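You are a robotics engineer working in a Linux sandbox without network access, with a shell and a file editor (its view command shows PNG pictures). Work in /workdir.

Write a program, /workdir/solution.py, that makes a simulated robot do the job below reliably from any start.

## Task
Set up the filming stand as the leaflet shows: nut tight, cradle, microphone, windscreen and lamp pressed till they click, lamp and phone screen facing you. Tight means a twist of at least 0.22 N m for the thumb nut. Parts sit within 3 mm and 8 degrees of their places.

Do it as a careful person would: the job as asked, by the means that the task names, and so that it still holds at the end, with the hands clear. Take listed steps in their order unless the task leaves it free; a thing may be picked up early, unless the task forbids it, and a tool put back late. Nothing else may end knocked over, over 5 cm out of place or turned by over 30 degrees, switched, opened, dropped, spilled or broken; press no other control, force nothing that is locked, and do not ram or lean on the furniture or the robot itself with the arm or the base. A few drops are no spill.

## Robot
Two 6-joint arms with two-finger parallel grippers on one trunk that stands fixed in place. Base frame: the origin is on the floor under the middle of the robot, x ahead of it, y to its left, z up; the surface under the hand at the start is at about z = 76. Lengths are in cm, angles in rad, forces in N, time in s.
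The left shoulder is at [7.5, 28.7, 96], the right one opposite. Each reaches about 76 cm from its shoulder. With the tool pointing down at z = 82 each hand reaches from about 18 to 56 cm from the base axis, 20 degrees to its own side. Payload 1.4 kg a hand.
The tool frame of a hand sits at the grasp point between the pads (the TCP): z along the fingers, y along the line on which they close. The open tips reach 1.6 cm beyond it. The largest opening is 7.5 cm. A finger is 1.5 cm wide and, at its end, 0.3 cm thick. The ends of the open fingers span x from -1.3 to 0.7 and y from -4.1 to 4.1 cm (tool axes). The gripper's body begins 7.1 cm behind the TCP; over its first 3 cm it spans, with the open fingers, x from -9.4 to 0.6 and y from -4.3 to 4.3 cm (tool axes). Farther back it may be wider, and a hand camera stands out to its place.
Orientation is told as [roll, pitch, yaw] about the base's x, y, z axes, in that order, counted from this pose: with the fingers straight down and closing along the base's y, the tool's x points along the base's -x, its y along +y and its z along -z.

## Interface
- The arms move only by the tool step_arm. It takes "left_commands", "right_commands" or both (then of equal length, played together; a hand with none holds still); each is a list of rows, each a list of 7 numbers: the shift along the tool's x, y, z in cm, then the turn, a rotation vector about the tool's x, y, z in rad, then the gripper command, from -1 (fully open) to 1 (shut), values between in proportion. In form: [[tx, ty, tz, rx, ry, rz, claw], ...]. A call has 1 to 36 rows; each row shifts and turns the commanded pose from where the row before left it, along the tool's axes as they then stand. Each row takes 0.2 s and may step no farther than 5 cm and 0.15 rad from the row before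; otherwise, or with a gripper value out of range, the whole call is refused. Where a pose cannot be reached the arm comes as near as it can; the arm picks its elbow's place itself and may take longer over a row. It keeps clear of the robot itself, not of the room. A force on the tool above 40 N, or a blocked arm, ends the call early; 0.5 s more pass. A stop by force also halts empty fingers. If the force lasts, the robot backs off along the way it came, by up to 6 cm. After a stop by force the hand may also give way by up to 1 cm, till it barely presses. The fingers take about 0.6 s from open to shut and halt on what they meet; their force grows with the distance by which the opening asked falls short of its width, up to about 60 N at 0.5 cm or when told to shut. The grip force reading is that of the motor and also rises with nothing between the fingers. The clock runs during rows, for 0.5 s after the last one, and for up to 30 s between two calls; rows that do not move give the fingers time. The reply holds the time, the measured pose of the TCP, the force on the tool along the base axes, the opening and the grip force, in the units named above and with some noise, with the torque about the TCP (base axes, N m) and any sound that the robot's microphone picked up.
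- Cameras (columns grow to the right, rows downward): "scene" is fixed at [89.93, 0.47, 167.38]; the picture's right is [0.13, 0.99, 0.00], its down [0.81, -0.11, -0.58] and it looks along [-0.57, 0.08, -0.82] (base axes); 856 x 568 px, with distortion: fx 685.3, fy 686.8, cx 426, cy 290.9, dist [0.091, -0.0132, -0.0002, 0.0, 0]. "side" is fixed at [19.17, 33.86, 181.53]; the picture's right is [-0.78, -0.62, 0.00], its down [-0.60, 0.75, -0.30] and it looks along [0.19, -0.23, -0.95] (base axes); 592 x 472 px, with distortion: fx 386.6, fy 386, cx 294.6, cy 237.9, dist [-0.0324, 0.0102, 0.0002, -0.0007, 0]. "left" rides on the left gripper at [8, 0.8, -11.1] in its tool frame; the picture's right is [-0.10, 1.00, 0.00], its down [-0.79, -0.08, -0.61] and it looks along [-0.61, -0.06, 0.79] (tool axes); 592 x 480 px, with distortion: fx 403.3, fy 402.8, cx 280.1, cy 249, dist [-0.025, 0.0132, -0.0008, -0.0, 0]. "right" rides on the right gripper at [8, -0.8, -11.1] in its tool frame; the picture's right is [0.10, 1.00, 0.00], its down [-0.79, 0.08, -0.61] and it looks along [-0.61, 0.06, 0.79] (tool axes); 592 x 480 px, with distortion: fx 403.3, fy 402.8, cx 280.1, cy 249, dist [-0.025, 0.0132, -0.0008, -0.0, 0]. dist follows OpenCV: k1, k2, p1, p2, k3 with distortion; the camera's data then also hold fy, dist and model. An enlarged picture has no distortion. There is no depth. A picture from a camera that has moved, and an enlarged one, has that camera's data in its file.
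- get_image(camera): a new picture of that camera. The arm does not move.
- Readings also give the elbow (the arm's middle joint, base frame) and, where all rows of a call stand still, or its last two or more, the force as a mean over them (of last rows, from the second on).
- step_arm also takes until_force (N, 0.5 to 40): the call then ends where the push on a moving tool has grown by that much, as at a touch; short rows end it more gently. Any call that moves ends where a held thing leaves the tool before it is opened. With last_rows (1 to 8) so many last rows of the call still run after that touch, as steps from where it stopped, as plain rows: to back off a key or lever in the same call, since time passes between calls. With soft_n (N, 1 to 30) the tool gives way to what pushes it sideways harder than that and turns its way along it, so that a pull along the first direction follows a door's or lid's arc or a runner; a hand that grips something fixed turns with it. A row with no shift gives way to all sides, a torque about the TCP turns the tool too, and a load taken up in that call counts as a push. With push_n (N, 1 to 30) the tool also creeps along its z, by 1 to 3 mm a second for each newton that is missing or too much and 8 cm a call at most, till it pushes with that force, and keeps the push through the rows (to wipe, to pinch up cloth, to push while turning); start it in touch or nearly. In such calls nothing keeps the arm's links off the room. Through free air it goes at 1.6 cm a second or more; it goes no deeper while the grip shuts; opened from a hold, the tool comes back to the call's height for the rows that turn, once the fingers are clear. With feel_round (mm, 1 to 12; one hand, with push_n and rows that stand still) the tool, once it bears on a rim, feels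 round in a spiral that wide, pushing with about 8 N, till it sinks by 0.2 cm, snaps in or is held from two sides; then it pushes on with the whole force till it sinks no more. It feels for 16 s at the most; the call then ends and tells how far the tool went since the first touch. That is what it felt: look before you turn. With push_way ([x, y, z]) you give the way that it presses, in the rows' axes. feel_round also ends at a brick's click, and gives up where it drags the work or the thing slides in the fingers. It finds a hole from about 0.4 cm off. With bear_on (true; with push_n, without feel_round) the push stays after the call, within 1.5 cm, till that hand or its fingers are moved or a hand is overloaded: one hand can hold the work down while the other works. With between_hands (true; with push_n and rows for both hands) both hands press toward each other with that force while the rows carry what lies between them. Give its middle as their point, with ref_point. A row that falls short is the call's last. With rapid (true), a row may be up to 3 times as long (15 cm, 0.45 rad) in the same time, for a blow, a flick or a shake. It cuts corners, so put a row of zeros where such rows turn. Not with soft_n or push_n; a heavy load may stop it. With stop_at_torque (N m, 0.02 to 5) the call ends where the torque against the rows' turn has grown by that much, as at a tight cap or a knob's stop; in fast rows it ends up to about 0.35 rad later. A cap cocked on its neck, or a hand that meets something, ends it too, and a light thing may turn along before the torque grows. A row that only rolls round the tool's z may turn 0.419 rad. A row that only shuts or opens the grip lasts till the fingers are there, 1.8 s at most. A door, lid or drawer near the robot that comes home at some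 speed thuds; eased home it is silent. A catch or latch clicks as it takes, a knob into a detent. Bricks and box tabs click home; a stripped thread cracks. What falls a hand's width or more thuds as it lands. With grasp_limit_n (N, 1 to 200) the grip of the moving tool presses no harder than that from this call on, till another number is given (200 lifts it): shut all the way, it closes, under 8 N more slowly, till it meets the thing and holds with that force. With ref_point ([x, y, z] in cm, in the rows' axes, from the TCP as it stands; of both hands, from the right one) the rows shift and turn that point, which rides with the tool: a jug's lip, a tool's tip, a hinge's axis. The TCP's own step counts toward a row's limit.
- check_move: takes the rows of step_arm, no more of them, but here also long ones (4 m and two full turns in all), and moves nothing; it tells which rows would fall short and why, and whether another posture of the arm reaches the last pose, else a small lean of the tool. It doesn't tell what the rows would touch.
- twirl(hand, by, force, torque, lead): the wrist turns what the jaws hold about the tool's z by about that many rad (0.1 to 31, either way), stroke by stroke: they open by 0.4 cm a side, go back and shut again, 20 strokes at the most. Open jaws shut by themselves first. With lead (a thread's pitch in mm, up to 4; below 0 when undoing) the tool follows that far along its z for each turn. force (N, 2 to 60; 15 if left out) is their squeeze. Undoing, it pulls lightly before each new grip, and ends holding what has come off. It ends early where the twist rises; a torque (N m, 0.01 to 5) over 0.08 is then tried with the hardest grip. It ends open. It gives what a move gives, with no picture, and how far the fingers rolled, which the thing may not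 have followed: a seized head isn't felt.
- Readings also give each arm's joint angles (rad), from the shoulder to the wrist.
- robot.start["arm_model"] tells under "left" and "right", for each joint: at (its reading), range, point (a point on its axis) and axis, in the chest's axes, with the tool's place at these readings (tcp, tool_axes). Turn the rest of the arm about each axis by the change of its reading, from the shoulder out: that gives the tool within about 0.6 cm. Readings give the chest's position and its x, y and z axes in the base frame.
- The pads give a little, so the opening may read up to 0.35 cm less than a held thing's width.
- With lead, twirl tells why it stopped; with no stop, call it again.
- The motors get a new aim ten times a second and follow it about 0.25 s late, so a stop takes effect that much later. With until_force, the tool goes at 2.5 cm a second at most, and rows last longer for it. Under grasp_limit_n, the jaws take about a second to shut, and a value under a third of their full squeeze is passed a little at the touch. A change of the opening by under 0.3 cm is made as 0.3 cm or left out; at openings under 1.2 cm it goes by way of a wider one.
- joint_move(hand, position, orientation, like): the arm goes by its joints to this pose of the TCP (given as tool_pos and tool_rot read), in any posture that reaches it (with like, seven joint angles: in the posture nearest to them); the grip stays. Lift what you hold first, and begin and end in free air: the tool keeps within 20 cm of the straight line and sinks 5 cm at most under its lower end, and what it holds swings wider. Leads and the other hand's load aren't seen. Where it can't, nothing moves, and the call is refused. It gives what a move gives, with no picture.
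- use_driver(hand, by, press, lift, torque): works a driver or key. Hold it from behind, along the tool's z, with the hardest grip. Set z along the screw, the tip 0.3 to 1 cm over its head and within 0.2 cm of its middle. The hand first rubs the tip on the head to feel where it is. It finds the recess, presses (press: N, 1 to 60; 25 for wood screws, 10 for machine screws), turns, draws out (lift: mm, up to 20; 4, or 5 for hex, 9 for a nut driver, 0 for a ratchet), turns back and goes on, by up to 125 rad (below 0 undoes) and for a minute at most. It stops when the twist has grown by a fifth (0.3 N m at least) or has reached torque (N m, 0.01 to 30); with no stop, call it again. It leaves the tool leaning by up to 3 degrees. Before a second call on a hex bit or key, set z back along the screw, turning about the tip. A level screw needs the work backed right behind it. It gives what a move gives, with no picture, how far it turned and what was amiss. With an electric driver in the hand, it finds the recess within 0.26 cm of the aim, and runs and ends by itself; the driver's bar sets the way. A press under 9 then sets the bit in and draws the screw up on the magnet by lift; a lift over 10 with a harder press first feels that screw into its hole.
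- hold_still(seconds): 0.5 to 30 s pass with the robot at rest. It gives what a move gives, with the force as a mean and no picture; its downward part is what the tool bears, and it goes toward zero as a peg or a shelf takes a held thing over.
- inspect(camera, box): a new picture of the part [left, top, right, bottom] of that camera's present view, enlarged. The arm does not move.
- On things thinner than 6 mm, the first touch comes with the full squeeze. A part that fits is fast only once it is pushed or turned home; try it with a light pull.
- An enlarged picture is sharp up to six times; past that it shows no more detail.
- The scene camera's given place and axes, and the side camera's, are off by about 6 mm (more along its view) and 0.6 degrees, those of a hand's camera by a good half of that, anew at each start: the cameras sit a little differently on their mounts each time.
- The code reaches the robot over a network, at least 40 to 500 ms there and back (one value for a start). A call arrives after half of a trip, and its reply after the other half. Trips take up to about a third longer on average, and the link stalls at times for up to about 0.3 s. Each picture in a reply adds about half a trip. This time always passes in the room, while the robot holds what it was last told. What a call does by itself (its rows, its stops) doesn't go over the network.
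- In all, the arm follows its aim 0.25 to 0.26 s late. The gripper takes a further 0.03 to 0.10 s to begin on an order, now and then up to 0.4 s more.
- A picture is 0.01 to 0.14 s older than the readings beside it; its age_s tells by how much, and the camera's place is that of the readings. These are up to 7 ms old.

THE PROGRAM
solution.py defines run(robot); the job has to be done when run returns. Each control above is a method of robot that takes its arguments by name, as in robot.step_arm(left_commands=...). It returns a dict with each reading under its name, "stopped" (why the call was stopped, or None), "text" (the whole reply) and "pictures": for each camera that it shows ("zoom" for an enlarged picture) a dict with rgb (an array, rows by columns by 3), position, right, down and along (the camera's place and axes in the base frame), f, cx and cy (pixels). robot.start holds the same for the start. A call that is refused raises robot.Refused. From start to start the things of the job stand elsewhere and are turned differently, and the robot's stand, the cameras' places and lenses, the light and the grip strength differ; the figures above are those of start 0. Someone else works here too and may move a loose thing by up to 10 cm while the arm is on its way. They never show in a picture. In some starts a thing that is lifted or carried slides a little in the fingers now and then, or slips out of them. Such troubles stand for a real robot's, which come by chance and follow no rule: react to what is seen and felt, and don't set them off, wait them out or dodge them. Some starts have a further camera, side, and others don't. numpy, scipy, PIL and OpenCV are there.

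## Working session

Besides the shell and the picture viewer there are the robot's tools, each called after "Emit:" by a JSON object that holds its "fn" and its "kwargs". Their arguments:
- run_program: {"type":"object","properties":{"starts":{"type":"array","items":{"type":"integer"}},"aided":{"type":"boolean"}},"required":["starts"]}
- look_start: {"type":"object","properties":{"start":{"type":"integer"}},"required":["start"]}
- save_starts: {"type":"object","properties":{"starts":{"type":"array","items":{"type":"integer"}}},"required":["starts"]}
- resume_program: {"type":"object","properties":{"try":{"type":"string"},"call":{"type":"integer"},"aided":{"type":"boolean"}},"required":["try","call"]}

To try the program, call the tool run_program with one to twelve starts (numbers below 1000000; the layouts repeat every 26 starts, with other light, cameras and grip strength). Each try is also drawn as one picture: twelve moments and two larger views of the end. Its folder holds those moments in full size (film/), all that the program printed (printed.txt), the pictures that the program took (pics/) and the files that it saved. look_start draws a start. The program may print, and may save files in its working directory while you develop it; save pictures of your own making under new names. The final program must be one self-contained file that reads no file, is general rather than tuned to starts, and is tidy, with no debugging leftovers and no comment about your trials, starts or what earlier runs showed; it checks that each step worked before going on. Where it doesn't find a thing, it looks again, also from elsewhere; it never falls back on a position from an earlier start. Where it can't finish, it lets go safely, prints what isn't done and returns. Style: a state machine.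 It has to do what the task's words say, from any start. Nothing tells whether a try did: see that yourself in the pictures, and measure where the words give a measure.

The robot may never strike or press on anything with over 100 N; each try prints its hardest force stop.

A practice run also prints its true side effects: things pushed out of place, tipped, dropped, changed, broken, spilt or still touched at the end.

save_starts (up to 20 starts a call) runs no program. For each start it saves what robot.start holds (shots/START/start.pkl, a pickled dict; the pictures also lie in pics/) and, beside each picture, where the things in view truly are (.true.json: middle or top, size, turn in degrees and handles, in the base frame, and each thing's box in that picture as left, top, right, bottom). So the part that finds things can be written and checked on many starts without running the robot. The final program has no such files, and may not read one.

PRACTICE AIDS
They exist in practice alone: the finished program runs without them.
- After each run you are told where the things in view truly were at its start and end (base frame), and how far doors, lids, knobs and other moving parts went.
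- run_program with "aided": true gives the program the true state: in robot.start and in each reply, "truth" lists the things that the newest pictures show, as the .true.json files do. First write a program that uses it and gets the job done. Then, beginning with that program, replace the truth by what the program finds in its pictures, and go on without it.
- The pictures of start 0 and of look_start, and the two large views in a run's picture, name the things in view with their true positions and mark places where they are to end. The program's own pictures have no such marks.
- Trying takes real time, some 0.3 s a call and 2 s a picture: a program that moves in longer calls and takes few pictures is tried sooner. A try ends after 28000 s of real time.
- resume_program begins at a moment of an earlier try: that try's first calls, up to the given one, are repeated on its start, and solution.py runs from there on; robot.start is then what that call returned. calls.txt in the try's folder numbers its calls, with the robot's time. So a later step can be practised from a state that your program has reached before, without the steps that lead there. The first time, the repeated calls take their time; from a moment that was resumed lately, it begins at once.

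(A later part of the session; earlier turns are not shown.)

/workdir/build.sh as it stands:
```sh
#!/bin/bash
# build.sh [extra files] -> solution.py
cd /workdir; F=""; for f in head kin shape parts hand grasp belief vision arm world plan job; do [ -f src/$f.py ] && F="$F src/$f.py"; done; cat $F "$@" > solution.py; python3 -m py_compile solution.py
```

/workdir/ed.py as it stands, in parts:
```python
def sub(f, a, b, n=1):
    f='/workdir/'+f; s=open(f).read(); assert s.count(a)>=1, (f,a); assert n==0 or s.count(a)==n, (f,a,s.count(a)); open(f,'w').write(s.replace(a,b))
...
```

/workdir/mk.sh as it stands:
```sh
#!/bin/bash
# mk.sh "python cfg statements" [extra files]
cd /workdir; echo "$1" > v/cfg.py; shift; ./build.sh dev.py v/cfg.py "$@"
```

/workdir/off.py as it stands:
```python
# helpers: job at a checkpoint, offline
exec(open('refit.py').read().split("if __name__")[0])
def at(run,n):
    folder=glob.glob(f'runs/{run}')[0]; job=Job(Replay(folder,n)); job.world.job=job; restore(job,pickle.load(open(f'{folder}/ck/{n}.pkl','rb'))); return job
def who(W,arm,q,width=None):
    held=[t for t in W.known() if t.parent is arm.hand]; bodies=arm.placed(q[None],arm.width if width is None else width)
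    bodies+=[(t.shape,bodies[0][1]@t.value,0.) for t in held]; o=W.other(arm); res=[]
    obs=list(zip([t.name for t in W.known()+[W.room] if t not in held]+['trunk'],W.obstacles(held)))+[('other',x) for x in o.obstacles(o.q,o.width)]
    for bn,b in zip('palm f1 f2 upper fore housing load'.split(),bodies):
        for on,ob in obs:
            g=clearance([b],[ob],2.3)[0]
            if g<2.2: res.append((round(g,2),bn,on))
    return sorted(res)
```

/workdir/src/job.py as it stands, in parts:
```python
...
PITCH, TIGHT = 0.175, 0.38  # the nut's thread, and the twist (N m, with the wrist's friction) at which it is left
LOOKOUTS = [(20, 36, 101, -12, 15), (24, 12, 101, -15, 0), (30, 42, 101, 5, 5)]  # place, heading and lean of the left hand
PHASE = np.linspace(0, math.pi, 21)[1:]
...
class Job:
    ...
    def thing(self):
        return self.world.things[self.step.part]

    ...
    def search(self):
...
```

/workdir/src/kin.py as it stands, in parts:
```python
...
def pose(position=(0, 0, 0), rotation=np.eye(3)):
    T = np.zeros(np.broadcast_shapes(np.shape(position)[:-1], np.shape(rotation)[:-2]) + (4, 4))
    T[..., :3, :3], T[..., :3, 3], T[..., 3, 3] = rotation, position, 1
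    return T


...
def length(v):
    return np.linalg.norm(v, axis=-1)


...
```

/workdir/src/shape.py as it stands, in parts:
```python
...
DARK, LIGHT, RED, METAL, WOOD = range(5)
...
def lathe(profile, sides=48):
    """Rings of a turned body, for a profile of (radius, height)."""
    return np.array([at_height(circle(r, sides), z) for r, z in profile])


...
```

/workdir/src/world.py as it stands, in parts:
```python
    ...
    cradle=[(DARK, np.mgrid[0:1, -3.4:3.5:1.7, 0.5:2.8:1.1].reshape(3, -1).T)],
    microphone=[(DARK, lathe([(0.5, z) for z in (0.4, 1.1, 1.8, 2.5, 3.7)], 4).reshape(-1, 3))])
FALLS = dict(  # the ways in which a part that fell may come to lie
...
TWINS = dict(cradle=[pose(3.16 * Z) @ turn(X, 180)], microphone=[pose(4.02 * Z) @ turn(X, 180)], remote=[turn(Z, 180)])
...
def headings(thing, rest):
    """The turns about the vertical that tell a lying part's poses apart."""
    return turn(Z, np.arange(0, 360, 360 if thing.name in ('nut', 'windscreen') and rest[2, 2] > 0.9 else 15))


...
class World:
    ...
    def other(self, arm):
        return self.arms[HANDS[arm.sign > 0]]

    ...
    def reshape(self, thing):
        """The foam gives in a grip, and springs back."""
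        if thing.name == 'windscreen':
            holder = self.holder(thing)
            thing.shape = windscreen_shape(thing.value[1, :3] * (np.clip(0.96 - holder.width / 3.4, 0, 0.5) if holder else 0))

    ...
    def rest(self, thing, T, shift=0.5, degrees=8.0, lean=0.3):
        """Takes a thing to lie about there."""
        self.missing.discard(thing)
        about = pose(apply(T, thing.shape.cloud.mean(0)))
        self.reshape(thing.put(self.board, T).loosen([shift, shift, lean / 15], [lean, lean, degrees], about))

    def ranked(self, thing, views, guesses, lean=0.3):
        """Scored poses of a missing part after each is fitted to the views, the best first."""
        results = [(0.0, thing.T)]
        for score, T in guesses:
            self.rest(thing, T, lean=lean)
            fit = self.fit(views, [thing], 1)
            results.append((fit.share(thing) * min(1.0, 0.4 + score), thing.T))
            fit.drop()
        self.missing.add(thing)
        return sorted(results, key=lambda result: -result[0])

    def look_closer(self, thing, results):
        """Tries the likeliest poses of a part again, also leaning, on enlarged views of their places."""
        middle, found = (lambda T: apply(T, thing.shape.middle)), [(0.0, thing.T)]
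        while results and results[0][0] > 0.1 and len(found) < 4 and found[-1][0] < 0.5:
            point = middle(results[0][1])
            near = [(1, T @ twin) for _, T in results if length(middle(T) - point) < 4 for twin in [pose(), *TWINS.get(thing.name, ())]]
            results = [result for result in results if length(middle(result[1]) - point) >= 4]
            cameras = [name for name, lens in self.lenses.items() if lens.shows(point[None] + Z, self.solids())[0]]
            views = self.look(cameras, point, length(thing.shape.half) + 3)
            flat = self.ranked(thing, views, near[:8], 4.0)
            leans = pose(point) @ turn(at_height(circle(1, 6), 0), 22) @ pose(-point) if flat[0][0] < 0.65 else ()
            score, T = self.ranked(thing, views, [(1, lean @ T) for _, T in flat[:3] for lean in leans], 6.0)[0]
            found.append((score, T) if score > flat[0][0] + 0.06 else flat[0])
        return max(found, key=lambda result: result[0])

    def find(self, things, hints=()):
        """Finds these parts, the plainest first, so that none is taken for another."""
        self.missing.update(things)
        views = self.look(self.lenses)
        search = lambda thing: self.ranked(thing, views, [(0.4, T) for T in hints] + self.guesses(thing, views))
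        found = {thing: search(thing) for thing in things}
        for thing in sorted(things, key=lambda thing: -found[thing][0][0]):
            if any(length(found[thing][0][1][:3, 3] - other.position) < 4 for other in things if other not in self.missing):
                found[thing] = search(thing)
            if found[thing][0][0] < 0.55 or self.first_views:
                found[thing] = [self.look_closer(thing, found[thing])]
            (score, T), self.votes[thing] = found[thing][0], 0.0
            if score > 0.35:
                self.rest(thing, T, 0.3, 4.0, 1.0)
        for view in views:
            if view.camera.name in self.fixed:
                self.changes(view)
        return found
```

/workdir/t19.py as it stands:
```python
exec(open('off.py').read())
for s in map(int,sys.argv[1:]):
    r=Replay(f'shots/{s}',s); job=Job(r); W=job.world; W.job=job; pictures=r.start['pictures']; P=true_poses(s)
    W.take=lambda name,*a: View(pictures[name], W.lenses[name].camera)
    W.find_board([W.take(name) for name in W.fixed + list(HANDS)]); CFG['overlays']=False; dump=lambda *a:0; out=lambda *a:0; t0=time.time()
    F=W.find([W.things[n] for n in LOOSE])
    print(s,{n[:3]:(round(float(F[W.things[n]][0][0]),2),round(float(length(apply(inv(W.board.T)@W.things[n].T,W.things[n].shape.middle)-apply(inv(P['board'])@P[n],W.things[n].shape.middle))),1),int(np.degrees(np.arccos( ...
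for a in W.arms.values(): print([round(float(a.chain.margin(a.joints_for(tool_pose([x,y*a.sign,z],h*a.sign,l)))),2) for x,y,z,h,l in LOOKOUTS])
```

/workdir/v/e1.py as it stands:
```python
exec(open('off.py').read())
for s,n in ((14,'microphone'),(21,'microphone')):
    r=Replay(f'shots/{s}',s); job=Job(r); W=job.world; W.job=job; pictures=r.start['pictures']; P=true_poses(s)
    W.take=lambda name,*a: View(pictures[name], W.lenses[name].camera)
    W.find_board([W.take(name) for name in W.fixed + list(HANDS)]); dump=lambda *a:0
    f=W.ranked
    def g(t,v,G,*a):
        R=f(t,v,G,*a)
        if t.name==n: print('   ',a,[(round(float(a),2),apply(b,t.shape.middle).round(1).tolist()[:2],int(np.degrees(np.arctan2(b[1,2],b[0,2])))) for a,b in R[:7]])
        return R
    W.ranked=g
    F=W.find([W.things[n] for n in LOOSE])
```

```bash
cd /workdir && cat ed.py && cat > v/e2.py <<'E'
from ed import *
sub('world', """    def ranked(self, thing, views, guesses, lean=0.3):""", """    def ranked(self, thing, views, guesses, *doubts):""")
sub('world', """self.rest(thing, T, lean=lean)
            fit = self.fit(views, [thing], 1)""", """self.rest(thing, T, *doubts)
            fit = self.fit(views, [thing], 1)""")
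sub('world', "near[:8], 4.0)", "near[:8], 1.2, 14.0, 4.0)")
sub('world', "for lean in leans], 6.0)[0]", "for lean in leans], 0.5, 8.0, 6.0)[0]")
sub('world', """            if any(length(found[thing][0][1][:3, 3] - other.position) < 4 for other in things if other not in self.missing):
                found[thing] = search(thing)
""", """            score, T = found[thing][0]
            if any(score < 0.55 or length(T[:3, 3] - other.position) < 5 for other in things if other not in self.missing):
                found[thing] = search(thing)
""")
sub('world', "if score > 0.35:", "if score > 0.42:")
E
python3 v/e2.py; python3 v/e1.py
```

```text
def sub(f, a, b, n=1):
    f='/workdir/'+f; s=open(f).read(); assert s.count(a)>=1, (f,a); assert n==0 or s.count(a)==n, (f,a,s.count(a)); open(f,'w').write(s.replace(a,b))
def redef(f, name, text):
    """replace a def (method or function) by new text"""
    import re
    f='/workdir/'+f; L=open(f).read().split('\n')
    idx=[i for i,l in enumerate(L) if re.match(r'\s*(def|class) '+name+r'\b',l) and (len(l)-len(l.lstrip()))==(len(text)-len(text.lstrip(' ')))]
    assert len(idx)==1,(name,idx); i=idx[0]; ind=len(L[i])-len(L[i].lstrip()); j=i+1
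    while j<len(L) and (not L[j].strip() or len(L[j])-len(L[j].lstrip())>ind): j+=1
    while not L[j-1].strip(): j-=1
    open(f,'w').write('\n'.join(L[:i]+text.rstrip('\n').split('\n')+L[j:]))
    () [(0.31, [51.3, 16.7], -79), (0.23, [37.5, -23.0], 89), (0.19, [37.4, -23.6], -106), (0.19, [42.9, -22.1], -77), (0.14, [41.2, -21.6], 75), (0.13, [40.3, -23.0], -42), (0.0, [52.2, 0.4], -134)]
    (4.0,) [(0.37, [51.0, 17.6], 98), (0.33, [51.2, 16.7], -81), (0.0, [42.8, -21.8], -75)]
    (6.0,) [(0.41, [51.0, 17.5], 95), (0.39, [51.1, 16.5], -84), (0.37, [51.0, 16.5], -89), (0.34, [51.0, 17.6], 97), (0.34, [50.9, 17.5], 101), (0.33, [50.8, 17.4], 96), (0.33, [51.2, 16.5], -84)]
    (4.0,) [(0.3, [38.0, -22.2], 76), (0.28, [37.5, -22.9], 90), (0.23, [37.7, -24.3], -96), (0.23, [41.0, -22.1], 73), (0.19, [37.2, -23.9], -106), (0.17, [40.5, -23.4], -38), (0.16, [41.1, -23.0], -107)]
    (6.0,) [(0.42, [37.7, -24.1], -95), (0.4, [37.6, -24.2], -101), (0.39, [37.7, -24.2], -98), (0.31, [37.4, -22.8], 86), (0.29, [37.9, -22.1], 74), (0.29, [38.0, -22.2], 76), (0.28, [38.0, -22.9], 84)]
    (4.0,) [(0.21, [42.9, -22.2], -78), (0.2, [42.6, -20.9], 102), (0.0, [37.7, -24.3], -93)]
    (6.0,) [(0.36, [38.4, -24.2], -89), (0.34, [37.5, -24.2], -90), (0.33, [38.0, -24.4], -90), (0.32, [42.6, -21.0], 99), (0.28, [43.0, -22.2], -78), (0.28, [42.6, -21.0], 102), (0.24, [42.7, -22.3], -77)]
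  closer microphone [(0.31, [51.0, 17.0, 78.0]), (0.23, [37.0, -23.0, 78.0]), (0.19, [37.0, -24.0, 78.0]), (0.19, [43.0, -22.0, 78.0])] -> 0.42
  find win 0.73 [47.  25.1 78.8] up[0. 0. 1.] nut 0.85 [ 51.2 -17.3  77.6] up[0. 0. 1.] rem 0.67 [ 50.3 -34.5  77.4] up[ 0. -0.  1.] cra 0.70 [ 40.4 -22.3  77.6] up[-1.  0.  0.] mic 0.42 [ 37.7 -24.1  77.1] up[-0.9 -0.  -0.4]
    () [(0.27, [52.0, 31.5], -72), (0.27, [40.8, -16.3], 85), (0.24, [42.7, -19.5], -13), (0.21, [42.1, -13.4], -166), (0.19, [42.0, -18.6], 147), (0.19, [43.5, -13.1], 32), (0.0, [51.6, 5.0], -5)]
    (4.0,) [(0.29, [51.6, 32.7], 105), (0.24, [51.9, 31.4], -71), (0.0, [42.6, -13.8], -165)]
    (6.0,) [(0.33, [51.8, 31.6], -74), (0.31, [51.8, 31.4], -72), (0.31, [51.8, 31.5], -71), (0.29, [51.5, 32.7], 105), (0.28, [51.5, 32.7], 105), (0.28, [51.8, 31.4], -70), (0.26, [51.6, 32.6], 103)]
    (4.0,) [(0.32, [41.3, -19.4], 168), (0.29, [40.7, -17.1], -101), (0.28, [40.8, -16.3], 84), (0.28, [42.8, -19.5], -13), (0.26, [42.2, -13.3], -171), (0.23, [42.2, -18.4], 145), (0.21, [43.2, -19.3], -34)]
    (6.0,) [(0.33, [41.0, -16.6], 84), (0.32, [41.1, -16.8], -94), (0.31, [40.5, -17.5], -106), (0.31, [41.5, -19.1], 166), (0.31, [40.9, -16.4], 81), (0.31, [41.7, -19.1], 165), (0.3, [40.8, -16.4], 87)]
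    (4.0,) [(0.26, [43.6, -13.3], 37), (0.19, [42.2, -14.3], -147), (0.0, [40.8, -16.3], 86)]
    (6.0,) [(0.35, [42.4, -14.3], -148), (0.34, [41.0, -16.1], 86), (0.29, [41.3, -16.1], 93), (0.29, [43.6, -13.2], 33), (0.29, [42.5, -14.1], -144), (0.28, [43.5, -13.5], 37), (0.26, [40.5, -15.9], 84)]
  closer microphone [(0.27, [52.0, 31.0, 78.0]), (0.27, [41.0, -16.0, 78.0]), (0.24, [43.0, -19.0, 78.0]), (0.21, [42.0, -13.0, 78.0])] -> 0.35
  find win 0.71 [40.3 31.9 78.8] up[-0. -0.  1.] nut 0.85 [ 56.5 -36.2  77.5] up[-0.  0.  1.] rem 0.70 [ 44.2 -32.9  77.3] up[-0.  0.  1.] cra 0.71 [ 42.5 -16.3  77.5] up[-1. -0. -0.] mic 0.35 [ 42.4 -14.3  77. ] up[-0.9 -0.3 -0.2]Traceback (most recent call last):
  File "/workdir/v/e2.py", line 2, in <module>
    sub('world', """    def ranked(self, thing, views, guesses, lean=0.3):""", """    def ranked(self, thing, views, guesses, *doubts):""")
    ~~~^^^^^^^^^^^^^^^^^^^^^^^^^^^^^^^^^^^^^^^^^^^^^^^^^^^^^^^^^^^^^^^^^^^^^^^^^^^^^^^^^^^^^^^^^^^^^^^^^^^^^^^^^^^^^^^^^^^^^^^^^^^^^^^^^^^^
  File "/workdir/ed.py", line 2, in sub
    f='/workdir/'+f; s=open(f).read(); assert s.count(a)>=1, (f,a); assert n==0 or s.count(a)==n, (f,a,s.count(a)); open(f,'w').write(s.replace(a,b))
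                       ~~~~^^^
FileNotFoundError: [Errno 2] No such file or directory: '/workdir/world'
```

```bash
cd /workdir && sed -i "s#f='/workdir/'+f;#f='/workdir/'+(f if '.' in f else 'src/'+f+'.py');#" ed.py && python3 v/e2.py; python3 v/e1.py | grep -v '(6.0\|6.0)'
```

```text
    () [(0.31, [51.3, 16.7], -79), (0.23, [37.5, -23.0], 89), (0.19, [37.4, -23.6], -106), (0.19, [42.9, -22.1], -77), (0.14, [41.2, -21.6], 75), (0.13, [40.3, -23.0], -42), (0.0, [52.2, 0.4], -134)]
    () [(0.33, [49.3, 15.8], 81), (0.31, [51.3, 16.7], -79), (0.3, [51.2, 17.9], 101), (0.25, [57.2, 33.5], 43), (0.21, [56.2, 32.0], -75), (0.18, [55.6, 33.2], 153), (0.0, [42.8, -21.8], -75)]
    (1.2, 14.0, 4.0) [(0.56, [51.2, 15.7], -120), (0.4, [51.1, 16.3], -85), (0.38, [50.7, 16.1], -93), (0.34, [49.4, 17.0], 100), (0.3, [49.2, 16.0], 84), (0.22, [49.2, 15.8], 99), (0.0, [48.8, 15.5], 74)]
  closer microphone [(0.33, [49.0, 16.0, 78.0]), (0.31, [51.0, 17.0, 78.0]), (0.3, [51.0, 18.0, 78.0]), (0.25, [57.0, 33.0, 78.0])] -> 0.56
  find win 0.73 [47.  25.1 78.8] up[0. 0. 1.] nut 0.85 [ 51.2 -17.3  77.6] up[0. 0. 1.] rem 0.67 [ 50.3 -34.5  77.4] up[ 0. -0.  1.] cra 0.70 [ 40.4 -22.3  77.6] up[-1.  0.  0.] mic 0.56 [51.2 15.7 77.8] up[-1. -0.  0.]
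    () [(0.27, [52.0, 31.5], -72), (0.27, [40.8, -16.3], 85), (0.24, [42.7, -19.5], -13), (0.21, [42.1, -13.4], -166), (0.19, [42.0, -18.6], 147), (0.19, [43.5, -13.1], 32), (0.0, [51.6, 5.0], -5)]
    () [(0.34, [52.9, 32.6], 32), (0.32, [53.9, 33.3], -147), (0.3, [50.0, 31.7], -126), (0.27, [52.0, 31.5], -72), (0.22, [51.5, 32.3], 170), (0.2, [54.9, 35.0], 74), (0.0, [42.6, -13.8], -165)]
    (1.2, 14.0, 4.0) [(0.39, [50.4, 32.0], -160), (0.35, [53.8, 33.4], -146), (0.34, [50.0, 31.7], -132), (0.3, [52.6, 32.5], 31), (0.3, [51.5, 32.6], 105), (0.29, [51.6, 32.1], -66), (0.26, [51.0, 32.7], 62)]
  closer microphone [(0.34, [53.0, 33.0, 78.0]), (0.32, [54.0, 33.0, 78.0]), (0.3, [50.0, 32.0, 78.0]), (0.27, [52.0, 31.0, 78.0])] -> 0.39
  find win 0.71 [40.3 31.9 78.8] up[-0. -0.  1.] nut 0.85 [ 56.5 -36.2  77.5] up[-0.  0.  1.] rem 0.70 [ 44.2 -32.9  77.3] up[-0.  0.  1.] cra 0.71 [ 42.5 -16.3  77.5] up[-1. -0. -0.] mic 0.39 [50.4 32.  77.8] up[-1. -0.  0.]
```

```bash
cd /workdir && cat > v/e2.py <<'E'
from ed import *
sub('world', """microphone=[(DARK, lathe([(0.5, z) for z in (0.4, 1.1, 1.8, 2.5, 3.7)], 4).reshape(-1, 3))])""",
 """microphone=[(tone, lathe([(radius, z) for z in heights], 6).reshape(-1, 3))
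                for tone, radius, heights in ((DARK, 0.5, (0.4, 1.1)), (RED, 0.5, (3.05, 3.3)), (DARK, 0.5, (1.8, 2.4)))])""")
sub('world', """            near = [(1, T @ twin) for _, T in results if length(middle(T) - point) < 4 for twin in [pose(), *TWINS.get(thing.name, ())]]
""", """            near = [(1, T) for _, T in results[1:] if length(middle(T) - point) < 4][:5]
            near += [(1, T) for T in pose(point) @ headings(thing, results[0][1])[::2] @ pose(-point) @ results[0][1]]
""")
sub('world', "near[:8], 1.2", "near, 1.2")
E
python3 v/e2.py; python3 v/e1.py | grep -v '(6.0\|6.0)'; cat par.sh
```

```text
    () [(0.59, [51.2, 15.8], -132), (0.36, [50.6, 15.2], 38), (0.23, [45.6, 25.2], -37), (0.2, [38.0, -22.2], 72), (0.18, [38.0, -24.0], -89), (0.12, [56.0, 33.3], 149), (0.0, [52.2, 0.4], -134)]
  find win 0.73 [47.  25.1 78.8] up[0. 0. 1.] nut 0.85 [ 51.2 -17.3  77.6] up[0. 0. 1.] rem 0.67 [ 50.3 -34.5  77.4] up[ 0. -0.  1.] cra 0.70 [ 40.4 -22.3  77.6] up[-1.  0.  0.] mic 0.59 [51.2 15.8 77.9] up[-1.  0. -0.]
    () [(0.33, [50.1, 31.7], -137), (0.24, [43.5, -19.0], 2), (0.23, [38.2, 32.4], -32), (0.19, [52.3, 34.0], 103), (0.17, [41.1, -18.9], 151), (0.17, [52.9, 32.0], -43), (0.0, [51.6, 5.0], -5)]
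    () [(0.27, [50.4, 31.0], 146), (0.24, [50.3, 32.1], -111), (0.19, [52.3, 34.0], 103), (0.18, [52.5, 31.8], -59), (0.17, [54.8, 33.0], -14), (0.12, [54.6, 36.0], 117), (0.0, [53.3, 32.1], -45)]
    (1.2, 14.0, 4.0) [(0.59, [50.4, 31.1], 179), (0.58, [50.4, 31.2], -177), (0.52, [49.4, 31.1], 8), (0.52, [49.6, 31.1], -7), (0.5, [49.4, 31.1], 9), (0.41, [50.2, 31.6], -149), (0.41, [50.6, 30.7], 154)]
  closer microphone [(0.27, [50.0, 31.0, 78.0]), (0.24, [50.0, 32.0, 78.0]), (0.19, [52.0, 34.0, 78.0]), (0.18, [52.0, 32.0, 78.0])] -> 0.59
  find win 0.71 [40.3 31.9 78.8] up[-0. -0.  1.] nut 0.85 [ 56.5 -36.2  77.5] up[-0.  0.  1.] rem 0.70 [ 44.2 -32.9  77.3] up[-0.  0.  1.] cra 0.71 [ 42.5 -16.3  77.5] up[-1. -0. -0.] mic 0.59 [50.4 31.1 77.8] up[-1.  0. -0.]
#!/bin/bash
export OMP_NUM_THREADS=1 OPENBLAS_NUM_THREADS=1
(timeout 560 python3 "$@" $(seq 0 12) > v/o1.txt 2>&1 &  timeout 560 python3 "$@" $(seq 13 25) > v/o2.txt 2>&1; wait); cat v/o1.txt v/o2.txt
```

```bash
cd /workdir && sed -i 's/(24, 12, 101, -15, 0)/(26, 12, 99, -15, 5)/' src/job.py && ./par.sh t19.py
```

```text
0 {'win': (0.6, 0.2, 0), 'nut': (0.81, 0.0, 0), 'rem': (0.65, 0.1, 0), 'cra': (0.72, 0.0, 0), 'mic': (0.74, 0.1, 89)} 5s
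1 {'win': (0.7, 0.2, 0), 'nut': (0.78, 0.0, 0), 'rem': (0.68, 0.1, 0), 'cra': (0.71, 0.1, 0), 'mic': (0.67, 0.1, 89)} 9s
2 {'win': (0.57, 0.1, 0), 'nut': (0.83, 0.0, 0), 'rem': (0.76, 0.1, 0), 'cra': (0.71, 0.9, 0), 'mic': (0.56, 0.1, 89)} 5s
3 {'win': (0.67, 0.0, 0), 'nut': (0.61, 0.0, 0), 'rem': (0.74, 0.1, 0), 'cra': (0.68, 0.1, 0), 'mic': (0.62, 0.0, 89)} 5s
4 {'win': (0.72, 0.1, 0), 'nut': (0.77, 0.1, 0), 'rem': (0.75, 0.1, 0), 'cra': (0.66, 0.1, 0), 'mic': (0.62, 0.1, 89)} 5s
5 {'win': (0.48, 0.4, 0), 'nut': (0.72, 0.0, 0), 'rem': (0.0, 42.6, 0), 'cra': (0.67, 0.0, 0), 'mic': (0.62, 0.1, 89)} 8s
6 {'win': (0.65, 0.1, 0), 'nut': (0.69, 0.1, 0), 'rem': (0.76, 0.1, 0), 'cra': (0.77, 0.1, 0), 'mic': (0.57, 0.1, 89)} 6s
7 {'win': (0.68, 0.0, 0), 'nut': (0.84, 0.0, 0), 'rem': (0.73, 0.0, 0), 'cra': (0.67, 1.0, 0), 'mic': (0.65, 0.1, 89)} 6s
8 {'win': (0.58, 0.4, 0), 'nut': (0.78, 0.1, 0), 'rem': (0.7, 0.1, 0), 'cra': (0.56, 0.1, 1), 'mic': (0.57, 0.1, 89)} 16s
9 {'win': (0.69, 0.1, 0), 'nut': (0.78, 0.0, 0), 'rem': (0.65, 0.1, 0), 'cra': (0.63, 0.1, 0), 'mic': (0.62, 0.1, 89)} 5s
10 {'win': (0.68, 0.1, 0), 'nut': (0.76, 0.1, 0), 'rem': (0.61, 0.1, 0), 'cra': (0.59, 0.1, 1), 'mic': (0.6, 0.1, 89)} 18s
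11 {'win': (0.64, 0.1, 0), 'nut': (0.74, 0.0, 0), 'rem': (0.68, 0.2, 0), 'cra': (0.57, 0.0, 0), 'mic': (0.64, 0.1, 89)} 12s
12 {'win': (0.73, 0.1, 0), 'nut': (0.79, 0.0, 0), 'rem': (0.63, 0.1, 0), 'cra': (0.68, 0.1, 0), 'mic': (0.66, 0.1, 89)} 8s
[0.17, 0.25, 0.17]
[0.15, 0.23, 0.16]
13 {'win': (0.7, 0.1, 0), 'nut': (0.86, 0.0, 0), 'rem': (0.71, 0.1, 0), 'cra': (0.73, 0.0, 0), 'mic': (0.7, 0.0, 89)} 5s
14 {'win': (0.73, 0.1, 0), 'nut': (0.85, 0.0, 0), 'rem': (0.67, 0.1, 0), 'cra': (0.7, 0.0, 0), 'mic': (0.59, 0.1, 89)} 5s
15 {'win': (0.69, 0.0, 0), 'nut': (0.82, 0.0, 0), 'rem': (0.63, 0.1, 0), 'cra': (0.57, 0.1, 0), 'mic': (0.55, 0.1, 89)} 12s
16 {'win': (0.64, 0.0, 0), 'nut': (0.75, 0.0, 0), 'rem': (0.7, 0.1, 0), 'cra': (0.66, 0.3, 27), 'mic': (0.62, 0.1, 89)} 13s
17 {'win': (0.71, 0.1, 0), 'nut': (0.71, 0.0, 0), 'rem': (0.52, 0.5, 0), 'cra': (0.57, 0.0, 0), 'mic': (0.56, 0.1, 89)} 8s
18 {'win': (0.65, 0.0, 0), 'nut': (0.77, 0.0, 0), 'rem': (0.65, 0.1, 0), 'cra': (0.7, 0.0, 0), 'mic': (0.69, 0.1, 89)} 5s
19 {'win': (0.65, 0.1, 0), 'nut': (0.74, 0.1, 0), 'rem': (0.69, 0.1, 0), 'cra': (0.68, 0.9, 0), 'mic': (0.59, 0.3, 89)} 14s
20 {'win': (0.74, 0.0, 0), 'nut': (0.84, 0.0, 0), 'rem': (0.81, 0.1, 0), 'cra': (0.67, 0.9, 0), 'mic': (0.63, 0.1, 89)} 5s
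21 {'win': (0.71, 0.1, 0), 'nut': (0.85, 0.0, 0), 'rem': (0.7, 0.0, 0), 'cra': (0.71, 1.0, 0), 'mic': (0.59, 0.1, 89)} 10s
22 {'win': (0.64, 0.0, 0), 'nut': (0.69, 0.0, 0), 'rem': (0.77, 0.1, 0), 'cra': (0.71, 0.1, 0), 'mic': (0.57, 0.2, 89)} 9s
23 {'win': (0.66, 0.1, 0), 'nut': (0.65, 0.3, 0), 'rem': (0.64, 0.3, 3), 'cra': (0.6, 1.2, 1), 'mic': (0.57, 0.2, 89)} 21s
24 {'win': (0.57, 0.1, 0), 'nut': (0.82, 0.0, 0), 'rem': (0.74, 0.1, 0), 'cra': (0.58, 0.0, 1), 'mic': (0.62, 0.1, 89)} 10s
25 {'win': (0.65, 0.1, 0), 'nut': (0.76, 0.0, 0), 'rem': (0.7, 0.1, 0), 'cra': (0.56, 0.1, 0), 'mic': (0.66, 0.1, 89)} 6s
[0.12, 0.19, 0.11]
[0.2, 0.29, 0.21]
```

```bash
cd /workdir && ./mk.sh pass && cp -r src src_bak7 && df -h /workdir | tail -1 && du -sh runs
```

```text
/dev/vda        252G  4.1G   78G   5% /
2.5G	runs
```

Emit:
{"fn": "run_program", "kwargs": {"starts": [1,9,12,14,15,16,17,19,21,24]}}

```text
start 1: the program ran to its end; ended at 910 s after 485 calls; force stops 0; side effects: none; picture: runs/031_start1/film.png
truly, at the start (base frame, cm): shutter remote middle [38.5, -27.2, 77.5], turned -168.0 degrees; cross bar middle [30.0, 4.0, 78.4], turned -90.0 degrees; pink phone middle [49.5, -27.0, 84.2], turned 0.0 degrees; thumb nut middle [44.1, -19.3, 77.6], turned 135.0 degrees; phone cradle middle [30.4, -26.4, 77.7], turned -86.0 degrees; microphone middle [45.0, 27.9, 77.9], turned 15.0 degrees; foam windscreen middle [31.0, 31.3, 78.9], turned -55.0 degrees; small ring lamp middle [49.0, 35.0, 87.6], turned -90.0 degrees; filming stand work board middle [42.0, 5.0, 78.0], turned -90.0 degrees; filming stand foot middle [47.0, 5.0, 82.6], turned -90.0 degrees
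truly, at the end (base frame, cm): shutter remote middle [44.2, 4.9, 78.9], turned -90.0 degrees; cross bar middle [49.8, 3.0, 83.4], turned -91.0 degrees; pink phone middle [49.4, -8.5, 91.9], turned -92.0 degrees; thumb nut middle [49.8, 5.0, 84.6], turned -169.0 degrees; phone cradle middle [49.5, -8.5, 85.1], turned 88.0 degrees; microphone middle [50.0, 15.4, 86.6], turned -124.0 degrees; foam windscreen middle [50.0, 15.4, 90.0], turned -168.0 degrees; small ring lamp middle [49.8, 5.0, 95.7], turned -91.0 degrees
cradle: it lies the other way round
The stand is set up.

start 9: the program ran to its end; ended at 1868 s after 980 calls; force stops 0; side effects: none; picture: runs/031_start9/film.png
truly, at the start (base frame, cm): shutter remote middle [63.3, -28.1, 77.5], turned 18.0 degrees; cross bar middle [35.0, 4.0, 78.4], turned -90.0 degrees; pink phone middle [54.5, -27.0, 84.2], turned 0.0 degrees; thumb nut middle [36.7, -15.8, 77.6], turned -14.0 degrees; phone cradle middle [57.4, -35.0, 77.7], turned 12.0 degrees; microphone middle [45.7, 32.5, 77.9], turned -137.0 degrees; foam windscreen middle [37.3, 30.7, 78.9], turned 72.0 degrees; small ring lamp middle [54.0, 35.0, 87.6], turned -90.0 degrees; filming stand work board middle [47.0, 5.0, 78.0], turned -90.0 degrees; filming stand foot middle [52.0, 5.0, 82.6], turned -90.0 degrees
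truly, at the end (base frame, cm): shutter remote middle [47.5, 8.0, 79.3], turned -1.0 degrees; cross bar middle [49.8, 13.6, 83.7], turned -2.0 degrees; pink phone middle [62.2, 23.5, 80.0], turned -5.0 degrees; thumb nut middle [47.8, 13.7, 85.0], turned 111.0 degrees; phone cradle middle [61.4, 15.6, 83.9], turned 175.0 degrees; microphone middle [37.4, 14.1, 87.4], turned -79.0 degrees; foam windscreen middle [37.6, 14.1, 90.8], turned -162.0 degrees; small ring lamp middle [48.3, 13.7, 96.0], turned -3.0 degrees; filming stand foot middle [47.7, 10.9, 83.0], turned -1.0 degrees
truly, parts that move: laptop lid turns from 0 (shut) to 125 (open) degrees: 110.1 at the start, 110.1 to 110.1 on the way, 110.1 at the end
lamp: it does not go into its place
lamp: it does not go into its place
lamp: it does not go into its place
lamp: it did not stay in its place
lamp: it did not stay in its place
lamp: it is stuck
lamp: it is stuck
lamp: it is stuck
lamp: stopped in row 5 (right hand): the held thing left the tool; the commanded pose is now the measured one
lamp: it is stuck
lamp: it does not show where it was
lamp: it does not show where it was
lamp: stopped in row 17 (left hand): the held thing left the tool; the commanded pose is now the measured one
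lamp: it is not in sight
Not done: lamp

start 12: the program ran to its end; ended at 1027 s after 512 calls; force stops 0; side effects: none; picture: runs/031_start12/film.png
truly, at the start (base frame, cm): shutter remote middle [53.4, -31.9, 77.5], turned -12.0 degrees; cross bar middle [30.0, 4.0, 78.4], turned -90.0 degrees; pink phone middle [49.5, -27.0, 84.2], turned 0.0 degrees; thumb nut middle [43.3, -20.1, 77.6], turned -139.0 degrees; phone cradle middle [28.3, -22.3, 77.7], turned 110.0 degrees; microphone middle [33.4, 27.5, 77.9], turned 167.0 degrees; foam windscreen middle [39.0, 28.5, 78.9], turned 164.0 degrees; small ring lamp middle [49.0, 35.0, 87.6], turned -90.0 degrees; filming stand work board middle [42.0, 5.0, 78.0], turned -90.0 degrees; filming stand foot middle [47.0, 5.0, 82.6], turned -90.0 degrees
truly, at the end (base frame, cm): shutter remote middle [44.2, 5.0, 78.9], turned -90.0 degrees; cross bar middle [49.8, 3.0, 83.4], turned -91.0 degrees; pink phone middle [49.4, -8.5, 91.9], turned -93.0 degrees; thumb nut middle [49.8, 5.0, 84.6], turned -116.0 degrees; phone cradle middle [49.5, -8.5, 85.1], turned 87.0 degrees; microphone middle [50.1, 15.4, 86.6], turned -166.0 degrees; foam windscreen middle [50.1, 15.4, 90.0], turned 94.0 degrees; small ring lamp middle [49.8, 5.0, 95.7], turned -91.0 degrees
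truly, parts that move: laptop lid turns from 0 (shut) to 125 (open) degrees: 110.1 at the start, 110.1 to 110.1 on the way, 110.1 at the end
nut: it does not show where it was
The stand is set up.

start 14: the program ran to its end; ended at 2041 s after 1081 calls; force stops 0; side effects: none; picture: runs/031_start14/film.png
truly, at the start (base frame, cm): shutter remote middle [50.2, -34.9, 77.5], turned -74.0 degrees; cross bar middle [40.0, -1.0, 78.4], turned -90.0 degrees; pink phone middle [59.5, -32.0, 84.2], turned 0.0 degrees; thumb nut middle [51.0, -17.7, 77.6], turned 56.0 degrees; phone cradle middle [40.2, -22.7, 77.7], turned 24.0 degrees; microphone middle [51.0, 15.4, 78.0], turned -42.0 degrees; foam windscreen middle [46.7, 24.6, 78.9], turned -100.0 degrees; small ring lamp middle [59.0, 30.0, 87.6], turned -90.0 degrees; filming stand work board middle [52.0, 0.0, 78.0], turned -90.0 degrees; filming stand foot middle [57.0, 0.0, 82.6], turned -90.0 degrees
truly, at the end (base frame, cm): shutter remote middle [54.2, 0.0, 78.9], turned -90.0 degrees; cross bar middle [59.8, -2.1, 83.4], turned -91.0 degrees; pink phone middle [59.8, -13.6, 91.8], turned -93.0 degrees; thumb nut middle [59.8, 0.0, 84.6], turned 38.0 degrees; phone cradle middle [59.7, -13.6, 85.0], turned 87.0 degrees; microphone middle [60.0, 10.4, 86.6], turned 145.0 degrees; foam windscreen middle [60.0, 10.4, 90.0], turned -73.0 degrees; small ring lamp middle [59.8, 0.0, 95.7], turned -91.0 degrees
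remote: it does not go into its place
remote: it does not go into its place
remote: it does not go into its place
remote: it does not go into its place
remote: it does not go into its place
remote: it does not go into its place
phone: the fingers missed it
The stand is set up.

start 15: the program ran to its end; ended at 1161 s after 628 calls; force stops 0; side effects: none; picture: runs/031_start15/film.png
truly, at the start (base frame, cm): shutter remote middle [54.5, -38.6, 77.5], turned -71.0 degrees; cross bar middle [35.0, -1.0, 78.4], turned -90.0 degrees; pink phone middle [54.5, -32.0, 84.2], turned 0.0 degrees; thumb nut middle [53.0, -21.9, 77.6], turned 39.0 degrees; phone cradle middle [33.2, -27.6, 77.7], turned -158.0 degrees; microphone middle [46.8, 21.9, 77.9], turned -20.0 degrees; foam windscreen middle [35.2, 24.7, 78.9], turned 177.0 degrees; small ring lamp middle [54.0, 30.0, 87.6], turned -90.0 degrees; filming stand work board middle [47.0, 0.0, 78.0], turned -90.0 degrees; filming stand foot middle [52.0, 0.0, 82.6], turned -90.0 degrees
truly, at the end (base frame, cm): shutter remote middle [49.3, 0.0, 78.9], turned -90.0 degrees; cross bar middle [54.7, -2.0, 83.4], turned -92.0 degrees; pink phone middle [53.8, -13.5, 91.9], turned -93.0 degrees; thumb nut middle [54.8, 0.0, 84.6], turned 30.0 degrees; phone cradle middle [54.2, -13.5, 85.1], turned 87.0 degrees; microphone middle [55.3, 10.5, 86.6], turned -179.0 degrees; foam windscreen middle [55.3, 10.5, 90.0], turned -144.0 degrees; small ring lamp middle [54.8, 0.0, 95.7], turned -90.0 degrees
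cradle: stopped in row 8 (right hand): the held thing left the tool; the commanded pose is now the measured one
cradle: stopped in row 19 (left hand): the held thing left the tool; the commanded pose is now the measured one
The stand is set up.

start 16: the program ran to its end; ended at 1041 s after 551 calls; force stops 0; side effects: none; picture: runs/031_start16/film.png
truly, at the start (base frame, cm): shutter remote middle [56.2, -28.5, 77.5], turned -128.0 degrees; cross bar middle [35.0, 9.0, 78.4], turned -90.0 degrees; pink phone middle [54.5, -22.0, 84.2], turned 0.0 degrees; thumb nut middle [61.8, -7.4, 77.6], turned -28.0 degrees; phone cradle middle [29.1, -1.3, 77.3], turned 92.0 degrees; microphone middle [48.5, 27.7, 77.9], turned 103.0 degrees; foam windscreen middle [38.0, 36.4, 78.9], turned -91.0 degrees; small ring lamp middle [54.0, 40.0, 87.6], turned -90.0 degrees; filming stand work board middle [47.0, 10.0, 78.0], turned -90.0 degrees; filming stand foot middle [52.0, 10.0, 82.6], turned -90.0 degrees
truly, at the end (base frame, cm): shutter remote middle [49.2, 10.0, 78.9], turned -90.0 degrees; cross bar middle [54.8, 8.0, 83.4], turned -91.0 degrees; pink phone middle [54.5, -3.6, 91.9], turned -92.0 degrees; thumb nut middle [54.8, 10.0, 84.6], turned -9.0 degrees; phone cradle middle [54.5, -3.5, 85.1], turned 87.0 degrees; microphone middle [55.1, 20.5, 86.6], turned -135.0 degrees; foam windscreen middle [55.1, 20.5, 90.0], turned -176.0 degrees; small ring lamp middle [54.8, 10.0, 95.7], turned -91.0 degrees; dragon t-shirt middle [45.4, -65.4, 80.1], its own corners (two of the hem, then the upper outer ends) [[31.9, -61.0, 76.2], [45.5, -63.6, 76.1], [36.9, -73.0, 76.3], [38.5, -57.6, 76.1]], the middle of its top edge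 [59.4, -66.3, 76.9], 13% lying open
phone: it is stuck
The stand is set up.

start 17: the program ran to its end; ended at 1809 s after 965 calls; force stops 0; side effects: none; picture: runs/031_start17/film.png
truly, at the start (base frame, cm): shutter remote middle [43.0, -27.3, 77.5], turned -1.0 degrees; cross bar middle [35.0, 9.0, 78.4], turned -90.0 degrees; pink phone middle [54.5, -22.0, 84.2], turned 0.0 degrees; thumb nut middle [55.4, -3.6, 77.6], turned -69.0 degrees; phone cradle middle [36.5, -11.3, 77.7], turned -163.0 degrees; microphone middle [49.8, 25.3, 77.9], turned -19.0 degrees; foam windscreen middle [44.5, 37.8, 78.9], turned 47.0 degrees; small ring lamp middle [54.0, 40.0, 87.6], turned -90.0 degrees; filming stand work board middle [47.0, 10.0, 78.0], turned -90.0 degrees; filming stand foot middle [52.0, 10.0, 82.6], turned -90.0 degrees
truly, at the end (base frame, cm): shutter remote middle [49.2, 10.0, 78.9], turned -90.0 degrees; cross bar middle [54.9, 8.0, 83.4], turned -89.0 degrees; pink phone middle [54.9, -3.5, 91.8], turned -93.0 degrees; thumb nut middle [54.8, 10.0, 84.6], turned -60.0 degrees; phone cradle middle [55.0, -3.5, 85.0], turned 87.0 degrees; microphone middle [54.7, 20.5, 86.6], turned 129.0 degrees; foam windscreen middle [54.7, 20.5, 90.0], turned 17.0 degrees; small ring lamp middle [64.7, 44.7, 77.9], turned -23.0 degrees; dragon t-shirt middle [45.4, -65.4, 80.1], its own corners (two of the hem, then the upper outer ends) [[31.9, -61.0, 76.2], [45.5, -63.6, 76.1], [36.9, -73.0, 76.3], [38.5, -57.6, 76.1]], the middle of its top edge [59.4, -66.3, 76.9], 13% lying open
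lamp: it does not go into its place
lamp: it does not go into its place
lamp: stopped in row 4 (left hand): the arm was blocked; the commanded pose is now the measured one
lamp: it is stuck
lamp: it is stuck
lamp: stopped in row 4 (left hand): the arm was blocked; the commanded pose is now the measured one
lamp: stopped in row 4 (left hand): the arm was blocked; the commanded pose is now the measured one
lamp: it does not show where it was
lamp: it does not show where it was
lamp: no hold takes it to its place
lamp: no hold takes it to its place
lamp: no hold takes it to its place
Not done: lamp

start 19: the program ran to its end; ended at 1268 s after 751 calls; force stops 0; side effects: none; picture: runs/031_start19/film.png
truly, at the start (base frame, cm): shutter remote middle [45.9, -38.0, 77.5], turned -96.0 degrees; cross bar middle [35.0, -6.0, 78.4], turned -90.0 degrees; pink phone middle [54.5, -37.0, 84.2], turned 0.0 degrees; thumb nut middle [30.5, -30.4, 77.6], turned 128.0 degrees; phone cradle middle [50.3, -23.4, 77.7], turned -71.0 degrees; microphone middle [47.4, 15.8, 78.1], turned 31.0 degrees; foam windscreen middle [35.5, 27.0, 78.9], turned -173.0 degrees; small ring lamp middle [54.0, 25.0, 87.6], turned -90.0 degrees; filming stand work board middle [47.0, -5.0, 78.0], turned -90.0 degrees; filming stand foot middle [52.0, -5.0, 82.6], turned -90.0 degrees
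truly, at the end (base frame, cm): shutter remote middle [49.3, -5.0, 78.9], turned -90.0 degrees; cross bar middle [54.9, -7.0, 83.4], turned -87.0 degrees; pink phone middle [55.5, -18.5, 91.8], turned 92.0 degrees; thumb nut middle [54.8, -5.0, 84.6], turned 94.0 degrees; phone cradle middle [55.4, -18.5, 85.0], turned -89.0 degrees; microphone middle [54.4, 5.5, 86.6], turned -140.0 degrees; foam windscreen middle [54.4, 5.5, 90.0], turned -138.0 degrees; small ring lamp middle [54.8, -5.0, 95.7], turned -88.0 degrees
remote: it does not go into its place
remote: it does not go into its place
remote: it does not go into its place
cradle: it lies the other way round
The stand is set up.

start 21: the program ran to its end; ended at 1222 s after 590 calls; force stops 0; side effects: none; picture: runs/031_start21/film.png
truly, at the start (base frame, cm): shutter remote middle [44.6, -32.9, 77.5], turned -21.0 degrees; cross bar middle [40.0, 4.0, 78.4], turned -90.0 degrees; pink phone middle [59.5, -27.0, 84.2], turned 0.0 degrees; thumb nut middle [56.9, -36.2, 77.6], turned -137.0 degrees; phone cradle middle [43.9, -16.5, 77.7], turned -99.0 degrees; microphone middle [50.8, 31.1, 77.9], turned -179.0 degrees; foam windscreen middle [40.7, 31.9, 78.9], turned -52.0 degrees; small ring lamp middle [59.0, 35.0, 87.6], turned -90.0 degrees; filming stand work board middle [52.0, 5.0, 78.0], turned -90.0 degrees; filming stand foot middle [57.0, 5.0, 82.6], turned -90.0 degrees; dragon t-shirt middle [50.4, -70.4, 80.1], its own corners (two of the hem, then the upper outer ends) [[36.9, -66.0, 76.2], [50.5, -68.6, 76.1], [41.9, -78.0, 76.3], [43.5, -62.6, 76.1]], the middle of its top edge [64.4, -71.3, 76.9], 13% lying open
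truly, at the end (base frame, cm): shutter remote middle [54.2, 5.0, 78.9], turned -90.0 degrees; cross bar middle [59.8, 3.0, 83.4], turned -91.0 degrees; pink phone middle [59.7, -8.5, 91.8], turned -91.0 degrees; thumb nut middle [59.8, 5.0, 84.6], turned -116.0 degrees; phone cradle middle [59.7, -8.5, 85.0], turned 89.0 degrees; microphone middle [60.0, 15.5, 86.6], turned -161.0 degrees; foam windscreen middle [60.0, 15.4, 90.0], turned -123.0 degrees; small ring lamp middle [59.8, 5.0, 95.7], turned -90.0 degrees
truly, parts that move: laptop lid turns from 0 (shut) to 125 (open) degrees: 110.1 at the start, 110.1 to 110.1 on the way, 110.1 at the end
cradle: it lies the other way round
cradle: it does not show where it was
The stand is set up.

start 24: the program ran to its end; ended at 832 s after 448 calls; force stops 0; side effects: none; picture: runs/031_start24/film.png
truly, at the start (base frame, cm): shutter remote middle [33.7, -35.5, 77.5], turned 49.0 degrees; cross bar middle [25.0, -1.0, 78.4], turned -90.0 degrees; pink phone middle [44.5, -32.0, 84.2], turned 0.0 degrees; thumb nut middle [38.2, -16.2, 77.6], turned -135.0 degrees; phone cradle middle [30.1, -26.0, 77.7], turned 150.0 degrees; microphone middle [40.0, 21.9, 77.9], turned -82.0 degrees; foam windscreen middle [30.5, 32.3, 78.9], turned 21.0 degrees; small ring lamp middle [44.0, 30.0, 87.6], turned -90.0 degrees; filming stand work board middle [37.0, 0.0, 78.0], turned -90.0 degrees; filming stand foot middle [42.0, 0.0, 82.6], turned -90.0 degrees; leaflet middle [67.0, 0.0, 89.3], turned -90.0 degrees
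truly, at the end (base frame, cm): shutter remote middle [39.3, 0.0, 78.9], turned -90.0 degrees; cross bar middle [44.8, -2.0, 83.4], turned -88.0 degrees; pink phone middle [45.1, -13.4, 91.9], turned -89.0 degrees; thumb nut middle [44.8, 0.0, 84.6], turned -67.0 degrees; phone cradle middle [45.1, -13.5, 85.1], turned 91.0 degrees; microphone middle [44.5, 10.5, 86.6], turned -176.0 degrees; foam windscreen middle [44.5, 10.5, 90.0], turned 84.0 degrees; small ring lamp middle [44.8, 0.0, 95.7], turned -87.0 degrees
The stand is set up.
```

```bash
cd /workdir; grep -n "==" runs/031_start19/log.txt | awk '{print $1,$2,$3,$4,$6}' | tr '\n' ';' | cut -c1-3000
```

```text
1:== 0 remote survey 0;4:== 10 remote plan 16;6:== 10 remote pick 16;8:== 15 remote plan 40;10:== 15 remote pick 40;19:== 27 remote plan 54;21:== 27 remote seat 54;64:== 97 remote recover 152;66:== 99 remote plan 157;68:== 99 remote seat 157;111:== 174 remote recover 252;113:== 176 remote plan 257;115:== 176 remote seat 257;158:== 251 remote recover 354;160:== 253 remote plan 359;162:== 253 remote set_down 359;167:== 262 remote plan 378;169:== 262 remote pick 378;178:== 275 remote plan 399;180:== 275 remote seat 399;190:== 293 remote release 430;192:== 297 bar plan 434;194:== 297 bar pick 434;204:== 312 bar plan 455;206:== 312 bar seat 455;218:== 330 bar release 488;221:== 335 nut plan 494;223:== 335 nut pick 494;232:== 348 nut plan 515;234:== 348 nut seat 515;243:== 361 nut tighten 534;319:== 496 nut release 834;321:== 500 cradle plan 838;323:== 500 cradle pick 838;326:== 506 cradle recover 863;327:== 506 cradle plan 863;329:== 506 cradle pick 863;338:== 523 cradle plan 884;340:== 523 cradle hand_over 884;349:== 542 cradle plan 918;351:== 542 cradle seat 918;358:== 557 cradle press 940;366:== 563 cradle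 release 950;368:== 567 microphone plan 953;370:== 567 microphone pick 953;379:== 585 microphone plan 990;381:== 585 microphone set_down 990;386:== 592 microphone plan 1004;388:== 592 microphone pick 1004;397:== 606 microphone plan 1030;399:== 606 microphone seat 1030;406:== 621 microphone press 1048;414:== 627 microphone release 1058;416:== 631 windscreen plan 1061;418:== 631 windscreen pick 1061;427:== 645 windscreen plan 1087;429:== 645 windscreen seat 1087;437:== 662 windscreen press 1108;441:== 664 windscreen release 1114;443:== 668 phone plan 1117;445:== 668 phone pick 1117;455:== 685 phone plan 1152;457:== 685 phone seat 1152;468:== 698 phone release 1179;471:== 702 lamp plan 1184;473:== 702 lamp pick 1184;484:== 719 lamp plan 1218;486:== 719 lamp seat 1218;495:== 736 lamp press 1244;502:== 741 lamp release 1254;505:== 746 - check 1259;514:== 751 end clock real;
```

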